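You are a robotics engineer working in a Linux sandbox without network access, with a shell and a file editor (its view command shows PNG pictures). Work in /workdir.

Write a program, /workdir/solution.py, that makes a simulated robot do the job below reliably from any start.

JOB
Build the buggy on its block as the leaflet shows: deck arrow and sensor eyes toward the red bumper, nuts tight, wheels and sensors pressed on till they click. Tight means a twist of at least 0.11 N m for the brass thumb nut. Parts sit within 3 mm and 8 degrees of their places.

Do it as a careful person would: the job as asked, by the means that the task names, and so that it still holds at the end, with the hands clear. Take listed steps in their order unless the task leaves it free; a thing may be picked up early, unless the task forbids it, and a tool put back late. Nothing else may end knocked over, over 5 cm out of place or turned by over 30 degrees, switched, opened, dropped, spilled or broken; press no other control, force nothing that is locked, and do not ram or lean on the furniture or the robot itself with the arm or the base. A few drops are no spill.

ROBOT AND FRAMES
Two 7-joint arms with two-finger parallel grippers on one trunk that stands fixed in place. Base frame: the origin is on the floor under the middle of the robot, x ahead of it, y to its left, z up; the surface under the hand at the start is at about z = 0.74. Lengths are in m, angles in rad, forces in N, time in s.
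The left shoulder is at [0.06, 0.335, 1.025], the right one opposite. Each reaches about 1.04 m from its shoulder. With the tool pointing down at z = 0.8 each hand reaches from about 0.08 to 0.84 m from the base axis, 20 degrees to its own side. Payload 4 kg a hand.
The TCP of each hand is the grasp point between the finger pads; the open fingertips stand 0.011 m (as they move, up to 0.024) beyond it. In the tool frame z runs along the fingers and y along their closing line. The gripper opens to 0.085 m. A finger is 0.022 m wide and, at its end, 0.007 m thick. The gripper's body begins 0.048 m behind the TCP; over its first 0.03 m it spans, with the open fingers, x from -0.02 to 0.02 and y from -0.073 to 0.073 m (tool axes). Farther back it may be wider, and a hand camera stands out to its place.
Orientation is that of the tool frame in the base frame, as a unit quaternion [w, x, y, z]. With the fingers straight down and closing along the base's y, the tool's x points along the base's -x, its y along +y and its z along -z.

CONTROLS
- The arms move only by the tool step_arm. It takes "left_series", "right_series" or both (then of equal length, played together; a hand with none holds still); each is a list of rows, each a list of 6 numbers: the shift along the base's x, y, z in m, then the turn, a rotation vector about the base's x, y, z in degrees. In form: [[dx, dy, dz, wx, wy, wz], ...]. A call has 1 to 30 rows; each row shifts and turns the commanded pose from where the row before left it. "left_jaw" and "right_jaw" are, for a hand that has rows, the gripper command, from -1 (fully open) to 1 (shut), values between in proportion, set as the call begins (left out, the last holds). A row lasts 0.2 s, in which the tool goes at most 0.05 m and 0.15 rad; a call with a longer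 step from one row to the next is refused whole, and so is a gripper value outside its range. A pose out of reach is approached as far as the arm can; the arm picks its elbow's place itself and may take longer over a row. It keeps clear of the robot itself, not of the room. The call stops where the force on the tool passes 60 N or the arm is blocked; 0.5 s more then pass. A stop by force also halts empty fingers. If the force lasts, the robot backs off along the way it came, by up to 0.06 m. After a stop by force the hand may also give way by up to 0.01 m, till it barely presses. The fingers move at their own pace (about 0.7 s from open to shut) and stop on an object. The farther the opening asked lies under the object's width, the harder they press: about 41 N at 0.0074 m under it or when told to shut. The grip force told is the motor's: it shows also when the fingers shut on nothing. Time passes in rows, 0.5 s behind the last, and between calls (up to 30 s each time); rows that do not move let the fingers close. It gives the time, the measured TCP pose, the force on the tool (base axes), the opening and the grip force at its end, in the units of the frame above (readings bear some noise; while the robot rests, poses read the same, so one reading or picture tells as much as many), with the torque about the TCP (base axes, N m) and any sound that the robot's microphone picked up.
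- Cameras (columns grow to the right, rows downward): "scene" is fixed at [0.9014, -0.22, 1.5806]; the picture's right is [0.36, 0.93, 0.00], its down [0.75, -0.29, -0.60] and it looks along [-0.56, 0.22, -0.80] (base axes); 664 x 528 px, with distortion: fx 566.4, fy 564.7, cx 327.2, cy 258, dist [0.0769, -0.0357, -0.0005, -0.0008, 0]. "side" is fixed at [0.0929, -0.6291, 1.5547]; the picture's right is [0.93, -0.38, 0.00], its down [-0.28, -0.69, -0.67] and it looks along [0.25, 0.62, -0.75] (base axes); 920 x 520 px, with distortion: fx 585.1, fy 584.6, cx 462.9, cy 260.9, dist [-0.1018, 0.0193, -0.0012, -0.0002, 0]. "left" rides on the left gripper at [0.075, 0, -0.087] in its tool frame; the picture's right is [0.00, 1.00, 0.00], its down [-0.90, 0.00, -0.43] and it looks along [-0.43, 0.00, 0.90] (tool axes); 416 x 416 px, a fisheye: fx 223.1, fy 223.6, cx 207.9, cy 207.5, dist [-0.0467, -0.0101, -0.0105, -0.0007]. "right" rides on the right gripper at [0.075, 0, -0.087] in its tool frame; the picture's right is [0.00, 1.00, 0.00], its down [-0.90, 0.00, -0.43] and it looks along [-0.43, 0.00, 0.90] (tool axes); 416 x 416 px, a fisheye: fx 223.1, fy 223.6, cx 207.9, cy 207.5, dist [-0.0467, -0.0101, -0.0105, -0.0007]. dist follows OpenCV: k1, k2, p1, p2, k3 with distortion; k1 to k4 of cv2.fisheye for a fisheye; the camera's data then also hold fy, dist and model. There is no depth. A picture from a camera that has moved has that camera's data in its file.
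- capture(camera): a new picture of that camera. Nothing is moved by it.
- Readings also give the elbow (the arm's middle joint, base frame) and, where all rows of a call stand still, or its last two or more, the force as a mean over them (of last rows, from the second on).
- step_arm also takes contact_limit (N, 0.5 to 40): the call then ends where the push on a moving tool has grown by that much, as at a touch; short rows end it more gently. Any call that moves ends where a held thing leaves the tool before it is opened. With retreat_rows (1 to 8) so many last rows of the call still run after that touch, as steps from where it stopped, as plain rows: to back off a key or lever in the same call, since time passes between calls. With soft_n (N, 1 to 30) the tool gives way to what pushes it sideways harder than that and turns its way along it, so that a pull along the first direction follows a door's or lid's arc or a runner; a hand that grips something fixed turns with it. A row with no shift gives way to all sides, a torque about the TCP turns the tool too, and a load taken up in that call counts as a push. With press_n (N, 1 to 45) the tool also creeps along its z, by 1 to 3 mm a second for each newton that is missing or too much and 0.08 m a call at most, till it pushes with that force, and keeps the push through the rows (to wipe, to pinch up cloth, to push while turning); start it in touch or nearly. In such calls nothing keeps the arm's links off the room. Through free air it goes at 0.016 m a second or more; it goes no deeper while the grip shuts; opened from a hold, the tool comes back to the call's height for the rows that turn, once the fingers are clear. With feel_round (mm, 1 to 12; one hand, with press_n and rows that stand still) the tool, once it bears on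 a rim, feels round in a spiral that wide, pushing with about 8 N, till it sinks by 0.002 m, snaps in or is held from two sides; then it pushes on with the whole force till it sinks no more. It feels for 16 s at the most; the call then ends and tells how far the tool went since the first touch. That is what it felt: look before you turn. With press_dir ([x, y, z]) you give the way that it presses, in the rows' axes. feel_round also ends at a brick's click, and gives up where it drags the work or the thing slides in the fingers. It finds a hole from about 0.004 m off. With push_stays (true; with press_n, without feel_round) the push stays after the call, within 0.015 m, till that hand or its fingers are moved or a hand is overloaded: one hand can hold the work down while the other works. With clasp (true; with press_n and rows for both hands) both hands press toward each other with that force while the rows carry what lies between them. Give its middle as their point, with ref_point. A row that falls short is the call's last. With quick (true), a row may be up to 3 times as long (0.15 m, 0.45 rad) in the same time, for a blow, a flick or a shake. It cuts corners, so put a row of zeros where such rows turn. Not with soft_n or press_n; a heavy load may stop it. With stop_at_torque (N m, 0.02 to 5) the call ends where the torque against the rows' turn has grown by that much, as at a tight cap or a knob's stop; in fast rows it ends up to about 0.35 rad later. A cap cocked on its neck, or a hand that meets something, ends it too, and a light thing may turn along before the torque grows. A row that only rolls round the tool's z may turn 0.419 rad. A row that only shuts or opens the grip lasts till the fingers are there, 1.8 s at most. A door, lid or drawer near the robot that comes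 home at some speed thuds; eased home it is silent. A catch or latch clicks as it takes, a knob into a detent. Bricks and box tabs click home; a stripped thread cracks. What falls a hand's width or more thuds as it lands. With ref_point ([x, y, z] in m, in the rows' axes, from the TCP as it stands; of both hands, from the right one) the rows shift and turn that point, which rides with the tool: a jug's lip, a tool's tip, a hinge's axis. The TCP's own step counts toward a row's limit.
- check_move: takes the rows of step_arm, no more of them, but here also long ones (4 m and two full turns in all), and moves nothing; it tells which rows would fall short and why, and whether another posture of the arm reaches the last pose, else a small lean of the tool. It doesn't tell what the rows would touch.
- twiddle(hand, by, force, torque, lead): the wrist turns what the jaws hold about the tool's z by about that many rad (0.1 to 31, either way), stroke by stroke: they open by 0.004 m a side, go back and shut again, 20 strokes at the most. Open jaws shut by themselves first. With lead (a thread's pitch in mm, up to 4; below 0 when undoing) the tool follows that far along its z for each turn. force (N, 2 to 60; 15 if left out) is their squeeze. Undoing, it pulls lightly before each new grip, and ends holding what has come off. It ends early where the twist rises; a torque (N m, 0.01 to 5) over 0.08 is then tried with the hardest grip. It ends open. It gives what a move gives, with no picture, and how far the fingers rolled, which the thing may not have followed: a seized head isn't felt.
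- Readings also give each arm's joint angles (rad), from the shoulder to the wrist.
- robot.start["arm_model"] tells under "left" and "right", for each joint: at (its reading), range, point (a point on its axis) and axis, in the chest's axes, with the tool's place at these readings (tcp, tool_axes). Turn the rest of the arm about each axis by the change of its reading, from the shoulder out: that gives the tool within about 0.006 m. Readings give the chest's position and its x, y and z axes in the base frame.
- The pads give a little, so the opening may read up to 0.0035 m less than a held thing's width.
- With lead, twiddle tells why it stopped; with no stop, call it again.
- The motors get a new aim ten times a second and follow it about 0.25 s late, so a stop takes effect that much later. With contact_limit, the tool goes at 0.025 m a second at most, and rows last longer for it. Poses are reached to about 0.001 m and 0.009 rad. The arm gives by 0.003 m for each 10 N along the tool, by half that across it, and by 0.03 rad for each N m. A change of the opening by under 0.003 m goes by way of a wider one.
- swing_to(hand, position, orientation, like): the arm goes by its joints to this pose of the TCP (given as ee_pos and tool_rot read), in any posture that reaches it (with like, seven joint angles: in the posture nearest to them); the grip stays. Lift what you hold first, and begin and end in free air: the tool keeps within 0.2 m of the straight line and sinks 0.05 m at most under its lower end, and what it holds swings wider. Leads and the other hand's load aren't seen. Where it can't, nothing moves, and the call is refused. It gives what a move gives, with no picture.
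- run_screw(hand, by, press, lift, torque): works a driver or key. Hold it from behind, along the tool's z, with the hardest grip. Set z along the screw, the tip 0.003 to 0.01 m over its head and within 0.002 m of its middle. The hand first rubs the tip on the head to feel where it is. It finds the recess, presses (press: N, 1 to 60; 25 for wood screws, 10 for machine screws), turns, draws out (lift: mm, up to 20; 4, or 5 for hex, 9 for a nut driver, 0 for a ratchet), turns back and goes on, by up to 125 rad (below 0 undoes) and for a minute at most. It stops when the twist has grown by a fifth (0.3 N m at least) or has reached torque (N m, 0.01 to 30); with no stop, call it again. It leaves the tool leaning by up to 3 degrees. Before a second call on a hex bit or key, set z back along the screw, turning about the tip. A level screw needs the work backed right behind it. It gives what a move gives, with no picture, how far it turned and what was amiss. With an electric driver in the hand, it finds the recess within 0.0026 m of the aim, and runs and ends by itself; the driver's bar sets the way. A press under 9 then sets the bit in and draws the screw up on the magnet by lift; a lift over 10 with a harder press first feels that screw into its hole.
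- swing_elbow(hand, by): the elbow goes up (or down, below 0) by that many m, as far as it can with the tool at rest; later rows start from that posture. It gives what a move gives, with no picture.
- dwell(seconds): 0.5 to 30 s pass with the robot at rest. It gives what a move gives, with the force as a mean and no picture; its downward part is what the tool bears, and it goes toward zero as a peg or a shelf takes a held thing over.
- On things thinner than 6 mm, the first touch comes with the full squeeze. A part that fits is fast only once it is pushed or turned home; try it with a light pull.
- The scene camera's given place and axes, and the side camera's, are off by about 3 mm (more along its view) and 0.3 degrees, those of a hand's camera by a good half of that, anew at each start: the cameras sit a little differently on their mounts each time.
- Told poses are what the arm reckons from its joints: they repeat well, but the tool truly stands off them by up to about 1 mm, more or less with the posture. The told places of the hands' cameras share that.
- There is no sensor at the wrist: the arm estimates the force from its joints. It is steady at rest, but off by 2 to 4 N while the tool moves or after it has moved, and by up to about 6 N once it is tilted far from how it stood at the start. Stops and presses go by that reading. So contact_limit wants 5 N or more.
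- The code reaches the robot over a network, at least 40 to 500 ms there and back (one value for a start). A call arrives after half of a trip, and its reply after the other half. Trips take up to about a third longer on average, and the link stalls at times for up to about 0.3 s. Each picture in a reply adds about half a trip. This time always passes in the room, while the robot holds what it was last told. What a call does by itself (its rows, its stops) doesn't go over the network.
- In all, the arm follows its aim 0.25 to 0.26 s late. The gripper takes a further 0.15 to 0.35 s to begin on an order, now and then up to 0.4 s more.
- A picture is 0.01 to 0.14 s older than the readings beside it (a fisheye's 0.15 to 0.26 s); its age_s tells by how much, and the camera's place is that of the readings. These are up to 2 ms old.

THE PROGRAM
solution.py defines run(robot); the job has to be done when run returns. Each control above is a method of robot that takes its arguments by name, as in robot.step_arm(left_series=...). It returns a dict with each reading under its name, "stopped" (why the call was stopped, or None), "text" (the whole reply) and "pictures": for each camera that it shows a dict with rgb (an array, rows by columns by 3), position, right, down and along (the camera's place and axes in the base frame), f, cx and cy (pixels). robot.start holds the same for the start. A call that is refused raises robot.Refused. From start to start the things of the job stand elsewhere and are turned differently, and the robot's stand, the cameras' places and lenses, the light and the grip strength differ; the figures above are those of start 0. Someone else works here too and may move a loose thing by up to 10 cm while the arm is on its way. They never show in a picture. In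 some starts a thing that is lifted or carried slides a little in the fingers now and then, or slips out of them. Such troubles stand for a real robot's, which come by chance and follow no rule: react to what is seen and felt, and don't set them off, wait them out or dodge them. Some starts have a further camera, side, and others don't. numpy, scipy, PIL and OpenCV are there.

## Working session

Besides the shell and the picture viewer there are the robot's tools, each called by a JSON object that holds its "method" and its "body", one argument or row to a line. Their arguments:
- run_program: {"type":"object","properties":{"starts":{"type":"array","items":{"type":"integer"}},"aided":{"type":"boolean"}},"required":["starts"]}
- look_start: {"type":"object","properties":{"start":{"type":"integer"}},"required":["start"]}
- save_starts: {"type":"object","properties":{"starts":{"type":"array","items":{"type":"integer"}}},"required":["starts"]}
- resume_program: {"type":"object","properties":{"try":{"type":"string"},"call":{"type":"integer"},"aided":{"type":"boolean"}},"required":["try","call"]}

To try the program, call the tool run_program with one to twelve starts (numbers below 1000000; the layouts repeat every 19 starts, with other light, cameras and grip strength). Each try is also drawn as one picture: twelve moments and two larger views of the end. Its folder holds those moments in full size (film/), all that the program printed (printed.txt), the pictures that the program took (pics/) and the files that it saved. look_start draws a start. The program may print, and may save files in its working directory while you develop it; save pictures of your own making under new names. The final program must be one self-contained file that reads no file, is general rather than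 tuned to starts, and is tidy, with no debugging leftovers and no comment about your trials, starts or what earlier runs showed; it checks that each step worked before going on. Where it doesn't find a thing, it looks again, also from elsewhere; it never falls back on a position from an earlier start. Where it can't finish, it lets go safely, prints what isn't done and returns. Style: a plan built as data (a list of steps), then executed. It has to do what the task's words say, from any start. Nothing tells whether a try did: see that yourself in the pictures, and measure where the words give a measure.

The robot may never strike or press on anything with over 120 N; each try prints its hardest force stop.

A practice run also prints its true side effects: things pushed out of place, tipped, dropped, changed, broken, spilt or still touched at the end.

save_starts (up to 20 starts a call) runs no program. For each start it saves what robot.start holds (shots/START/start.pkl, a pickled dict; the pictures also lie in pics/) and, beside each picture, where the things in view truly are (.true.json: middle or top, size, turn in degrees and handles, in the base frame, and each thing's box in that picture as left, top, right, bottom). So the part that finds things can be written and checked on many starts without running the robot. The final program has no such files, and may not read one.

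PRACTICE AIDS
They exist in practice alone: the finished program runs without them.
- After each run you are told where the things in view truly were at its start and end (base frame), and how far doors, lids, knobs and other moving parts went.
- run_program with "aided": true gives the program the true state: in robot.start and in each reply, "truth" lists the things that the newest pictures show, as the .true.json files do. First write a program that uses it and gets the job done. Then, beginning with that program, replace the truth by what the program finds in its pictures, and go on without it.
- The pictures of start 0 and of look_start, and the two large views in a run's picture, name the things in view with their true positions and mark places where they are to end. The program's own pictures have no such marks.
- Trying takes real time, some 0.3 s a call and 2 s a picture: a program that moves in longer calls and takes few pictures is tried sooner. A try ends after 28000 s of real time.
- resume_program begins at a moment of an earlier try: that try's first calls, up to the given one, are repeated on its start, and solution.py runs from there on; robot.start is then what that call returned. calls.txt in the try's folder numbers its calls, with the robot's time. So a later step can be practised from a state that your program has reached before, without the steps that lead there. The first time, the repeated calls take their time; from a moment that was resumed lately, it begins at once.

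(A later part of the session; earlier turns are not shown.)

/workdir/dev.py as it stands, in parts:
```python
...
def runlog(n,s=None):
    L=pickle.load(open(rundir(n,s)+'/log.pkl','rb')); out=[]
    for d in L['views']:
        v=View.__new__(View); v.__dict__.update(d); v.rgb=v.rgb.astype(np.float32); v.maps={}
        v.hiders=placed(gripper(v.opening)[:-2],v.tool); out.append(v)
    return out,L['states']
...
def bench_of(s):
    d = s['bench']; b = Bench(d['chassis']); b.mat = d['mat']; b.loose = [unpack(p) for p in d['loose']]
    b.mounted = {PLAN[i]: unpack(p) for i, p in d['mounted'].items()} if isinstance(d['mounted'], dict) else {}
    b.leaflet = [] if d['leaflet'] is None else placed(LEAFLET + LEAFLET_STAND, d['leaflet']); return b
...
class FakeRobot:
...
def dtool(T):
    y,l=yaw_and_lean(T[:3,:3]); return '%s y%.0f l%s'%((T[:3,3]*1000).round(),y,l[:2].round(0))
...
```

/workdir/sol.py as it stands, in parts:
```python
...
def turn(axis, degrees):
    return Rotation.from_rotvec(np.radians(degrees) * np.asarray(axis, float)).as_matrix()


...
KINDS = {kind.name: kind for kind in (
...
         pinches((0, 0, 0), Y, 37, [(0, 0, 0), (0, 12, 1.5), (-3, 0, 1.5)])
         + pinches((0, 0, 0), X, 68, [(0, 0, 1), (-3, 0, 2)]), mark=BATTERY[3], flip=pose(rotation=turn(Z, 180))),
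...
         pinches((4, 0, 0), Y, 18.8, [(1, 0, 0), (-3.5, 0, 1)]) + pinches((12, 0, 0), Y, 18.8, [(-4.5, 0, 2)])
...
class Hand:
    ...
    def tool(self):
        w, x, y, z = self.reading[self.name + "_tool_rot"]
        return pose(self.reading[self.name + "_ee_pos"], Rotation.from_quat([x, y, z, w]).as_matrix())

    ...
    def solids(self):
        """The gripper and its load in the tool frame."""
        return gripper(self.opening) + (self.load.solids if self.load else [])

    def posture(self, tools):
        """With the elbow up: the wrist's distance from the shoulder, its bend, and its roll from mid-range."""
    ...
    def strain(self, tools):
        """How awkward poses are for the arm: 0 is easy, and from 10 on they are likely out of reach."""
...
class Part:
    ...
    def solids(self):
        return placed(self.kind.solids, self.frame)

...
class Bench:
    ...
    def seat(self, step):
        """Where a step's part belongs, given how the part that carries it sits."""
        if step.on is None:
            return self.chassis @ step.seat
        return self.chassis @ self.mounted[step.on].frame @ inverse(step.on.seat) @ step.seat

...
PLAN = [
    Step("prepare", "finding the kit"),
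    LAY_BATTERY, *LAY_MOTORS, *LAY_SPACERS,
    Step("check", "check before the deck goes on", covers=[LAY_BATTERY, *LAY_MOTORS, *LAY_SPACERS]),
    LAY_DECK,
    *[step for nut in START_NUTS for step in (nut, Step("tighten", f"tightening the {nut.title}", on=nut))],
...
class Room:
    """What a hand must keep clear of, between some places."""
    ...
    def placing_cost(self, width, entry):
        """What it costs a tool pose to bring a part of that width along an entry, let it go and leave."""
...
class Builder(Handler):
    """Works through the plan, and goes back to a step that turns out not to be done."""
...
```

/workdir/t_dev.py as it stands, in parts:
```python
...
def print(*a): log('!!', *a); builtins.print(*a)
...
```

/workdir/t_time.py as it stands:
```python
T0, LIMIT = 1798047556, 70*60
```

```bash
cd /workdir; cat > h10.py <<'E'
from dev import *
import time,sys
vs,S=runlog(14,7)
b=bench_of(S['s21']); B=Builder(FakeRobot(7),PLAN); B.bench=b; step=PLAN[26]; K=KINDS['sonar']
for st in PLAN[:26]:
    if st.kind and st not in b.mounted: b.mounted[st]=Part(KINDS[st.kind],st.seat)
b.loose=[]; seat=b.seat(step); there=Room(b,b.solids(),seat)
for side in (1,-1):
  for tilt in range(-60,61,15):
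    out=[]
    for g in K.grips:
        if g.cost==0 and np.allclose(g.tool[:3,1],side*Y) and np.allclose(g.tool[:3,2],turn(Y,tilt)@-Z):
            t=seat@g.tool
            print(dtool(t),[(np.round(h.posture(t),2).tolist(),round(float(h.strain(t)),1)) for h in B.hands],round(there.placing_cost(g.width,-.0165*Z)(t),1))
E
python h10.py
```

```text
[485. -87. 830.] y-90 l[-60.   0.] [([0.67, 107.94, 34.63], 10.3), ([0.45, 55.05, 25.13], 4.0)] 60.0
[485. -90. 833.] y-90 l[-45.   0.] [([0.63, 92.39, 34.12], 2.5), ([0.47, 40.5, 48.62], 2.3)] 5.1
[485. -93. 836.] y-90 l[-30.   0.] [([0.59, 76.63, 37.37], 1.0), ([0.51, 35.73, 86.11], 1.2)] 0.3
[485. -96. 837.] y-90 l[-15.   0.] [([0.54, 61.17, 45.35], 0.3), ([0.56, 45.36, 118.74], 0.8)] 0.0
[ 485. -100.  838.] y-90 l[0. 0.] [([0.5, 47.45, 60.91], 0.1), ([0.62, 63.3, 135.52], 1.7)] 0.0
[ 485. -103.  837.] y-90 l[15. -0.] [([0.47, 39.08, 87.64], 0.5), ([0.68, 85.26, 142.31], 5.9)] 3.1
[ 485. -107.  836.] y-90 l[30. -0.] [([0.44, 40.51, 120.08], 1.6), ([0.74, 119.83, 138.19], 73.0)] 60.0
[ 485. -110.  833.] y-90 l[45. -0.] [([0.43, 50.28, 144.81], 5.1), ([0.79, 128.27, 136.51], 74.1)] 60.0
[ 485. -112.  830.] y-90 l[60. -0.] [([0.43, 63.34, 160.16], 9.3), ([0.83, 136.0, 132.57], 75.4)] 60.0
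[485. -87. 830.] y90 l[-60.   0.] [([0.67, 107.94, -145.37], 13.2), ([0.45, 55.05, -154.87], 8.3)] 60.0
[485. -90. 833.] y90 l[-45.   0.] [([0.63, 92.39, -145.88], 5.4), ([0.47, 40.5, -131.38], 3.6)] 5.1
[485. -93. 836.] y90 l[-30.   0.] [([0.59, 76.63, -142.63], 3.5), ([0.51, 35.73, -93.89], 1.3)] 0.3
[485. -96. 837.] y90 l[-15.   0.] [([0.54, 61.17, -134.65], 1.9), ([0.56, 45.36, -61.26], 0.4)] 0.0
[ 485. -100.  838.] y90 l[0. 0.] [([0.5, 47.45, -119.09], 0.6), ([0.62, 63.3, -44.48], 0.1)] 0.0
[ 485. -103.  837.] y90 l[15. -0.] [([0.47, 39.08, -92.36], 0.5), ([0.68, 85.26, -37.69], 3.4)] 3.1
[ 485. -107.  836.] y90 l[30. -0.] [([0.44, 40.51, -59.92], 1.1), ([0.74, 119.83, -41.81], 71.1)] 60.0
[ 485. -110.  833.] y90 l[45. -0.] [([0.43, 50.28, -35.19], 2.3), ([0.79, 128.27, -43.49], 72.3)] 60.0
[ 485. -112.  830.] y90 l[60. -0.] [([0.43, 63.34, -19.84], 4.0), ([0.83, 136.0, -47.43], 74.1)] 60.0
```

```bash
cd /workdir && wc -l src/* && cat build.sh devbuild.sh && ls
```

```text
  233 src/00_geometry.py
  200 src/10_models.py
  269 src/20_vision.py
  195 src/30_hand.py
  279 src/40_bench.py
   42 src/45_steps.py
  200 src/50_planning.py
  497 src/60_builder.py
 1915 total
#!/bin/bash
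# build.sh [extra dev files...]
cd /workdir; cat src/*.py > sol.py; cat sol.py "$@" > solution.py
#!/bin/bash
# devbuild.sh LIMIT_MINUTES [extras]
cd /workdir; echo "T0, LIMIT = $(date +%s), $1*60" > t_time.py; shift; ./build.sh t_dev.py t_time.py "$@"; python -c "import solution" && date
b1.pkl
b1.py
b2.py
bench2.pkl
bench4.pkl
bench5.pkl
build.sh
bundle.py
c1.py
c2.py
c3.py
c4.py
c5.py
c6.py
c7.py
c8.py
c9.py
cal.pkl
d1.py
d2.py
d3.py
dev.py
devbuild.sh
e1.py
e10.py
e11.py
e12.py
e13.py
e14.py
e15.py
e2.py
e3.py
e4.py
e5.py
e6.py
e7.py
e8.py
e9.py
ed.py
ex2.py
ex_base.py
f1.py
f2.py
f3.py
f4.py
f5.py
fake.py
g1.py
h1.py
h10.py
h2.py
h3.py
h4.py
h5.py
h6.py
h7.py
h8.py
h9.py
lib0.py
mat5.pkl
old
pics
resume.py
runs
shots
show.sh
sol.py
solution.py
src
start0
t_dev.py
t_main.py
t_state.py
t_survey.py
t_time.py
v
```

```bash
cd /workdir && cat src/00_geometry.py src/10_models.py
```

```text
"""Builds the robot buggy on its block, in the order of its leaflet.

Every part is a small model of boxes and cylinders. The hand cameras find a part by its colour, then fit the
model's edges to the picture. The same models serve to plan grips that touch nothing else.
Lengths are in metres; the models are written in millimetres. Poses are 4 x 4 matrices.
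"""
import re
from collections import Counter
from contextlib import contextmanager, nullcontext
from copy import copy
from dataclasses import dataclass, field
from functools import cached_property, lru_cache
from itertools import product

import cv2
import numpy as np
from scipy.optimize import least_squares
from scipy.spatial.transform import Rotation

MM = 0.001
X, Y, Z = np.eye(3)


# ---------------------------------------------------------------- geometry

def ramp(value, low, high):
    return np.clip((value - low) / (high - low), 0, 1)


def wrapped(degrees):
    return (degrees + 180) % 360 - 180


def turn(axis, degrees):
    return Rotation.from_rotvec(np.radians(degrees) * np.asarray(axis, float)).as_matrix()


def pose(position=(0, 0, 0), rotation=np.eye(3)):
    result = np.eye(4)
    result[:3, :3], result[:3, 3] = rotation, position
    return result


def pose_mm(x, y, z, rotation=np.eye(3)):
    return pose(np.array([x, y, z]) * MM, rotation)


def inverse(frame):
    return pose(-frame[:3, :3].T @ frame[:3, 3], frame[:3, :3].T)


def carry(frame, points):
    return np.asarray(points) @ frame[:3, :3].T + frame[:3, 3]


def shifted(frame, by):
    return pose(frame[:3, 3] + by, frame[:3, :3])


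def backed(tool, by):
    """The tool drawn back along its fingers."""
    return shifted(tool, -by * tool[:3, 2])


def unit(vectors):
    return vectors / (np.linalg.norm(vectors, axis=-1, keepdims=True) + 1e-12)


def rotvec(rotation):
    return Rotation.from_matrix(rotation).as_rotvec()


def swing(start, end):
    """The least rotation that takes one direction to another."""
    axis = np.cross(start, end)
    if np.linalg.norm(axis) < 1e-9:
        axis = np.cross(start, X if abs(start[0]) < 0.9 else Y)
    return turn(unit(axis), angle_between(start, end))


def angle_between(a, b):
    return np.degrees(np.arctan2(np.linalg.norm(np.cross(a, b)), np.dot(a, b)))


def nudged(frame, step):
    """The frame shifted by step[:3] and turned about its own origin by step[3:], in the outer axes."""
    return pose(frame[:3, 3] + step[:3], Rotation.from_rotvec(step[3:]).as_matrix() @ frame[:3, :3])


def difference(frame, reference):
    """The step that nudges the reference onto the frame."""
    return np.r_[frame[:3, 3] - reference[:3, 3], rotvec(frame[:3, :3] @ reference[:3, :3].T)]


def distance(a, b):
    return np.linalg.norm(a[:3, 3] - b[:3, 3])


def within(frame, reference, millimetres, degrees):
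    off = difference(frame, reference)
    return np.linalg.norm(off[:3]) < millimetres * MM and np.degrees(np.linalg.norm(off[3:])) < degrees


def yaw_of(rotation):
    return np.degrees(np.arctan2(rotation[1, 0], rotation[0, 0]))


@lru_cache(maxsize=None)
def surface(half, is_round, spacing):
    ticks = [np.linspace(-h, h, int(2 * h / spacing) + 2) for h in half]
    points = np.stack(np.meshgrid(*ticks, indexing="ij"), -1).reshape(-1, 3)
    points = points[(np.abs(points) > np.array(half) - 1e-9).any(1)]
    if is_round:
        points[:, :2] = unit(points[:, :2]) * np.abs(points[:, :2]).max(1, keepdims=True)
    return points


@dataclass(eq=False)
class Solid:
    """A box, or a cylinder along its own z. Vague solids hide and obstruct, but their edges aren't fitted."""
    frame: np.ndarray
    half: np.ndarray
    is_round: bool
    colour: str = ""
    vague: bool = False

    def moved(self, frame):
        return Solid(frame @ self.frame, self.half, self.is_round, self.colour, self.vague)

    def grown(self, margin):
        return Solid(self.frame, self.half + margin, self.is_round, self.colour, self.vague)

    def hit(self, eye, rays):
        """How far each ray from the eye goes till it meets the solid (inf for never), and which face it meets."""
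        start = (eye - self.frame[:3, 3]) @ self.frame[:3, :3]
        rays = rays @ self.frame[:3, :3] + 1e-12
        a, b = (-self.half - start) / rays, (self.half - start) / rays
        near, far = np.minimum(a, b), np.maximum(a, b)
        if self.is_round:
            square = (rays[:, :2] ** 2).sum(1)
            middle = -(rays[:, :2] @ start[:2]) / square
            reach = middle ** 2 - (start[:2] @ start[:2] - self.half[0] ** 2) / square
            root = np.sqrt(np.abs(reach)) * np.sign(reach)
            near[:, :2], far[:, :2] = (middle - root)[:, None], (middle + root)[:, None]
        entry = near.max(1)
        return np.where((entry < far.min(1)) & (entry > 0), entry, np.inf), near.argmax(1)

    def gap(self, points):
        """Each point's distance from the solid, below zero inside."""
        local = np.abs((points - self.frame[:3, 3]) @ self.frame[:3, :3])
        if self.is_round:
            over = np.stack([np.hypot(local[:, 0], local[:, 1]), local[:, 2]], 1) - self.half[1:]
        else:
            over = local - self.half
        return np.linalg.norm(np.maximum(over, 0), axis=1) + np.minimum(over.max(1), 0)

    def corners(self):
        if self.is_round:
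            angles = np.linspace(0, 2 * np.pi, 24, endpoint=False)
            section = np.stack([np.cos(angles), np.sin(angles)], 1)
        else:
            section = np.array([[1, 1], [1, -1], [-1, -1], [-1, 1]])
        return carry(self.frame, np.array([(*s, end) for end in (-1, 1) for s in section]) * self.half)

    def skin(self, spacing):
        """Points all over the surface."""
        return carry(self.frame, surface(tuple(self.half), self.is_round, spacing))

    def edges(self, eye, spacing):
        """Points on the edges, and on a cylinder's outline as the eye sees it, with their tangents."""
        points, tangents = [], []

        def line(middle, axis):
            length = self.half[axis] - min(3 * MM, 0.2 * self.half[axis])
            if length > 0.5 * MM:
                along = np.linspace(-length, length, int(2 * length / spacing) + 2)
                points.append(middle + along[:, None] * np.eye(3)[axis])
                tangents.append(np.tile(np.eye(3)[axis], (len(along), 1)))

        if self.is_round:
            radius = self.half[0]
            angles = np.linspace(0, 2 * np.pi, max(12, int(2 * np.pi * radius / spacing)), endpoint=False)
            ring = np.stack([np.cos(angles), np.sin(angles), 0 * angles], 1)
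            for end in (-1, 1):
                points.append(ring * radius + end * self.half[2] * Z)
                tangents.append(np.cross(Z, ring))
            local = (eye - self.frame[:3, 3]) @ self.frame[:3, :3]
            off_axis = np.hypot(*local[:2])
            if off_axis > radius:
                for side in (-1, 1):
                    at = np.arctan2(local[1], local[0]) + side * np.arccos(radius / off_axis)
                    line(radius * np.array([np.cos(at), np.sin(at), 0]), 2)
        else:
            for axis in range(3):
                for signs in ((1, 1), (1, -1), (-1, 1), (-1, -1)):
                    line(np.insert(signs, axis, 0) * self.half, axis)
        return carry(self.frame, np.vstack(points)), np.vstack(tangents) @ self.frame[:3, :3].T


def box(x, y, z, colour="", vague=False):
    """A box from its three ranges in millimetres."""
    ranges = np.array([x, y, z], float) * MM
    return Solid(pose(ranges.mean(1)), np.abs(ranges[:, 1] - ranges[:, 0]) / 2, False, colour, vague)


def rod(diameter, span, colour="", at=(0, 0, 0), axis=Z, vague=False):
    """A cylinder that covers a span along an axis through a point, in millimetres."""
    middle = (np.array(at) + np.mean(span) * axis) * MM
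    half = np.array([diameter, diameter, abs(span[1] - span[0])]) * MM / 2
    return Solid(pose(middle, swing(Z, axis)), half, True, colour, vague)


def placed(solids, frame):
    return [solid.moved(frame) for solid in solids]


def corners(solids):
    return np.vstack([solid.corners() for solid in solids])


def first_hit(solids, eye, rays):
    """For each ray the distance to the nearest solid, its index (-1 for none) and its face."""
    depth, index, face = np.full(len(rays), np.inf), np.full(len(rays), -1), np.zeros(len(rays), int)
    for i, solid in enumerate(solids):
        way, radius = solid.frame[:3, 3] - eye, np.linalg.norm(solid.half)
        aimed = np.flatnonzero((rays @ way) ** 2 > way @ way - radius ** 2)
        if len(aimed):
            entry, side = solid.hit(eye, rays[aimed])
            nearer = entry < depth[aimed]
            depth[aimed[nearer]], index[aimed[nearer]], face[aimed[nearer]] = entry[nearer], i, side[nearer]
    return depth, index, face


# ---------------------------------------------------------------- the kit, in its own frames

SIDES = (1, -1)
STUDS = [(86 * a, 36 * b) for a in SIDES for b in SIDES]

# Chassis and deck: x toward the red bumper, z up, the origin in the middle of the plate's top.
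CHASSIS = [
    box((-95.4, 95.4), (-52.6, 52.6), (-4, 0), "blue"),
    box((95.4, 100.2), (-29.2, 29.2), (-4, 6), "red"),
    *[box((-38, 38), (19.1 * b, 22.1 * b), (0, 6.1), "black") for b in SIDES],
    *[box((34.8 * a, 38 * a), (-22.1, 22.1), (0, 6.1), "black") for a in SIDES],
    *[box((-76.5, 76.5), (y * b, (y + 2.9) * b), (0, 6.1), "black") for y in (27.7, 50.45) for b in SIDES],
    *[box(x, (27.7 * b, 53.35 * b), (0, 6.1), "black")
      for x in ((-76.5, -73.6), (-7.3, 7.3), (73.6, 76.5)) for b in SIDES],
    *[rod(4, (0, 31.5), "steel", (x, y, 0), vague=True) for x, y in STUDS],
]
DECK = [
    box((-96, 96), (-50, 50), (-4, 0), "orange"),
    box((-30.9, -5.1), (-12.9, 12.9), (0, 26), "black"),
    box((12, 60), (-22, 22), (2.5, 4.1), "green"),
    box((76.5, 80.1), (-5.55, 5.55), (0, 7.8), "black"),
    rod(12.2, (26, 26.02), "bore", (-18, 0, 0)),
    *[rod(5.2, (0, 0.02), "bore", (x, y, 0)) for x, y in STUDS],
]
# Battery: its three boxes leave out the bevels; x points away from its black end.
BATTERY = [
    box((-34, 34), (-15.3, 15.3), (-6.3, 6.3), "purple"),
    box((-30.8, 30.8), (-18.5, 18.5), (-6.3, 6.3), "purple"),
    box((-30.8, 30.8), (-15.3, 15.3), (-9.5, 9.5), "purple"),
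    box((-34.02, -34), (-15.3, 15.3), (-6.3, 6.3), "black"),
    box((-20.2, 20.2), (-11.15, 11.15), (9.5, 9.52), "white"),
]
# Motor: x toward the gear end, the shaft along y.
MOTOR = [
    box((-4, 31.7), (-9.35, 9.35), (-9.8, 9.8), "yellow"),
    box((-2.8, 30.5), (-9.35, 9.35), (-11, 11), "yellow"),
    box((-14.5, -4), (-9, 9), (-10, 10), "yellow", vague=True),
    box((-32.5, -14.5), (-7.5, 7.5), (-10, 10), "steel", vague=True),
    rod(5, (9.35, 23.3), "white", (21.1, 0, 0), Y),
]
SPACER = [rod(12, (-11.5, 11.5), "white"), rod(4.8, (-11.52, 11.52), "bore")]
NUT = [rod(15.5, (-5, 5), "brass"), rod(5.8, (-5.02, 5.02), "bore")]
# Wheel: z out of the hub's socket.
WHEEL = [
    rod(59.7, (-9.7, 9.7), "black"), rod(45, (-9.72, 9.72), "steel"),
    rod(11.3, (9.7, 14), "steel"), rod(5.4, (14, 14.02), "bore"),
]
# Scanner and sonar: the origin where they come to rest on their sockets; the sonar's eyes look along x.
SCANNER = [
    rod(44, (0, 13), "black"), rod(42, (13, 28), "black"),
    rod(24.5, (28, 28.3), "red"), rod(11.5, (-9, 0), "black"),
]
SONAR = [
    box((-0.8, 0.8), (-22.4, 22.4), (2.5, 22.7), "navy"),
    *[rod(16, (0.8, 12), "steel", (0, 13 * b, 12.7), X) for b in SIDES],
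    box((-1.25, 1.25), (-5, 5), (0, 2.5), "black", vague=True),
    box((-0.3, 0.3), (-4.2, 4.2), (-6.5, 0), "steel", vague=True),
]

# The mat has its origin in the middle of its top; the leaflet, in the middle of its lower edge.
MAT = [box((-340, 340), (-170, 170), (-8, 0), "green")]
BLOCK = pose_mm(0, 40, 27)
RAILS = [box((x, x + 10), (-49, 39), (0, 14), "wood") for x in (171, 281)]
HOLDERS = [
    box((-92, 92), (-7, 87), (0, 23), "wood"),
    *RAILS,
    box((265, 286.5), (-122, -104), (0, 15.5), "pink"),
    box((280, 287), (-129, -96.5), (15, 20), "pink"),
    rod(27, (0, 13), "wood", (-181, -112, 0)),
    *[rod(5, (0, 9), "wood", (x, -112, 0)) for x in (-112.5, -67.5, -22.5, 22.5)],
    *[box((x + 18 * a, x + 26 * a), (105, 127), (0, 8), "wood") for x in (-281, -186, 184, 279) for a in SIDES],
    box((-329, -236), (-165, -148), (0, 0.1), "white"),
]
LEAFLET = placed([box((0, 297), (-210, 210), (-4, 0), "white")], pose_mm(0, 0, 6, turn(Y, -60)))
LEAFLET_STAND = [box((20, 190), (-210, 210), (0, 8), "white")]

DOWN = np.diag([-1.0, 1.0, -1.0])
FULL_OPENING = 0.085


def fingertip(opening):
    """How far beyond the TCP the fingers end; their linkage carries them forward as they shut."""
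    return np.interp(opening, np.array([0, 21, 38, 50, 60, 70, 85]) * MM,
                     np.array([23.7, 23.7, 22.4, 20.6, 18.6, 16, 10.8]) * MM)


def gripper(opening):
    """The hand in the tool frame; the two pads come first."""
    w, tip = opening / 2 / MM, fingertip(opening) / MM
    fingers = [((-11, 11), (w, w + 7.3), (tip - 38, tip)),
               ((-9, 9), (w + 7, w + 13.5), (tip - 42, tip - 5.5)),
               ((-19.5, 19.5), (w, w + 16), (tip - 56, tip - 38)),
               ((-14, 14), (w + 14, w + 31), (tip - 64, tip - 42)),
               ((-14, 14), (w + 10, 64 + w / 4), (-92, tip - 62))]
    return [box(x, (y[0] * side, y[1] * side), z) for x, y, z in fingers for side in SIDES] + [
        box((-20, 20), (-40, 40), (-80, -48)),
        rod(86, (-160, -72)),
        box((45, 98), (-18, 18), (-122, -82)),
        box((-48, 85), (-48, 48), (-330, -150))]


@dataclass(eq=False)
class Grip:
    tool: np.ndarray    # the tool's pose in the part's frame
    width: float
    cost: float


def pinches(point, closing, width, reaches, cost=0.0, tilts=range(0, 360, 15)):
    """Grips at a point of a part from all round a closing line, in millimetres.

    Each reach tells how far the fingertips pass the point, how far off their middle it lies, and what that costs.
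    """
    result = []
    for line in (closing, -closing):
        upright = np.stack([np.cross(line, -Z), line, -Z], 1)
        for tilt in tilts:
            axes = upright @ turn(Y, tilt)
            for depth, aside, extra in reaches:
                for side in {aside, -aside}:
                    tcp = np.array(point) * MM + axes @ [side * MM, 0, depth * MM - fingertip(width * MM)]
                    result.append(Grip(pose(tcp, axes), width * MM, cost + extra))
    return result


@dataclass(eq=False)
class Kind:
    name: str
    solids: list
    colours: tuple      # those that tell it from what lies around
    clues: list         # the colours by which it is sought, each with its height in mm over the ground
    turns: list         # the rotations that leave it the same
    rests: list         # the ways in which it can lie, the usual ones first
    grips: list
    usual: int = 1      # how many of the rests are usual
    mark: Solid = None  # a small solid, which alone tells the part from itself flipped
    flip: np.ndarray = None

    @property
    def is_round(self):
        return len(self.turns) > 2

    def alike(self, frame, reference):
        """Of the frames that give the part the same place and looks, the one turned least from the reference."""
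        if not self.is_round:
            return max((frame @ pose(rotation=spin) for spin in self.turns), key=lambda f: np.vdot(f[:3, :3], reference[:3, :3]))
        axis = max((frame[:3, :3] @ spin[:, 2] for spin in self.turns), key=lambda a: a @ reference[:3, 2])
        return pose(frame[:3, 3], swing(reference[:3, 2], axis) @ reference[:3, :3])

    def slant(self, rotation, other):
        """By how many degrees the part has to tip to get from one rotation to the other."""
        if self.is_round:
            return min(abs(angle_between(rotation[2], Z) - angle_between(other[2], spin[2])) for spin in self.turns[::len(ROUND)])
        return angle_between(rotation[2], other[2])

    def lies_flat(self, frame):
        return min(self.slant(frame[:3, :3], rest) for rest in self.rests) < 4

    @cached_property
    def skin(self):
        return np.vstack([solid.skin(max(1.5 * MM, self.size / 15)) for solid in self.solids])

    @cached_property
    def size(self):
        return np.linalg.norm(corners(self.solids) - self.middle, axis=1).max()

    @cached_property
    def middle(self):
        points = corners(self.solids)
        return (points.min(0) + points.max(0)) / 2


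SAME = [np.eye(3)]
ROUND = [turn(Z, angle) for angle in range(0, 360, 15)]
ROUND_AND_OVER = ROUND + [spin @ turn(Y, 180) for spin in ROUND]

KINDS = {kind.name: kind for kind in (
    Kind("battery", BATTERY, ("purple", "white", "black"), [("purple", 15)], SAME, [turn(X, a) for a in (0, 180, 90, -90)],
         pinches((0, 0, 0), Y, 37, [(0, 0, 0), (0, 12, 1.5), (-3, 0, 1.5)])
         + pinches((0, 0, 0), X, 68, [(0, 0, 1), (-3, 0, 2)]), mark=BATTERY[3], flip=pose(rotation=turn(Z, 180))),
    Kind("motor", MOTOR, ("yellow", "white"), [("yellow", 14)], SAME, [turn(X, a) for a in (0, 180, 90, -110)],
         pinches((4, 0, 0), Y, 18.8, [(1, 0, 0), (-3.5, 0, 1)]) + pinches((12, 0, 0), Y, 18.8, [(-4.5, 0, 2)])
         + pinches((-0.4, 0, 0), X, 64.2, [(1, 0, 3), (-2, 0, 3.5)]) + pinches((4, 0, 0), Z, 22, [(1, 0, 3), (-3, 0, 3.5)]), usual=2),
    Kind("spacer", SPACER, ("white",), [("bright", 22), ("bright", 8)], ROUND_AND_OVER, [np.eye(3), turn(Y, 90)],
         pinches((0, 0, 6), Y, 12, [(8, 0, 0), (8, 4, 0.3), (3.5, 0, 1), (3.5, 4, 1.2), (3.5, 7.5, 2)])),
    Kind("deck", DECK, ("orange",), [("orange", 15)], SAME, SAME,
         [grip for line in (X, Y) for grip in pinches((-18, 0, 12), line, 26, [(7, 0, 0)], tilts=(0, -15, 15))]),
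    Kind("nut", NUT, ("brass",), [("brass", 6)], ROUND_AND_OVER, [np.eye(3), turn(Y, 90)],
         pinches((0, 0, 0), Y, 16, [(2.5, 0, 0), (1, 0, 1.5), (2.5, 5, 1.5), (2.5, 8, 3)])),
    Kind("wheel", WHEEL, ("steel", "black"), [("steel", 18)], ROUND, [turn(Y, 90), np.eye(3), turn(Y, 180)],
         pinches((0, 0, 0), Y, 60, [(12, 0, 0), (12, 4, 0.5), (6, 0, 1), (6, 6, 2)]),
         mark=WHEEL[2], flip=pose(rotation=turn(Y, 180))),
    Kind("scanner", SCANNER, ("red", "black"), [("red", 31), ("black", 22)], ROUND, [np.eye(3), turn(Y, 90), turn(Y, 180), turn(Y, 30)],
         pinches((0, 0, 10), Y, 44, [(7, 0, 0), (7, 5, 1), (3, 0, 1.5)])),
    Kind("sonar", SONAR, ("navy", "steel"), [("navy", 9)], SAME, [turn(Y, 90), turn(Y, -90)],
         pinches((2, 0, 13), Y, 45, [(7, 0, 0), (7, 4, 0.5), (4, 0, 1), (4, 5, 1.5), (1, 7, 3)]), usual=2,
         mark=SONAR[3], flip=pose_mm(0, 0, 25.2, turn(X, 180))),
)}
```

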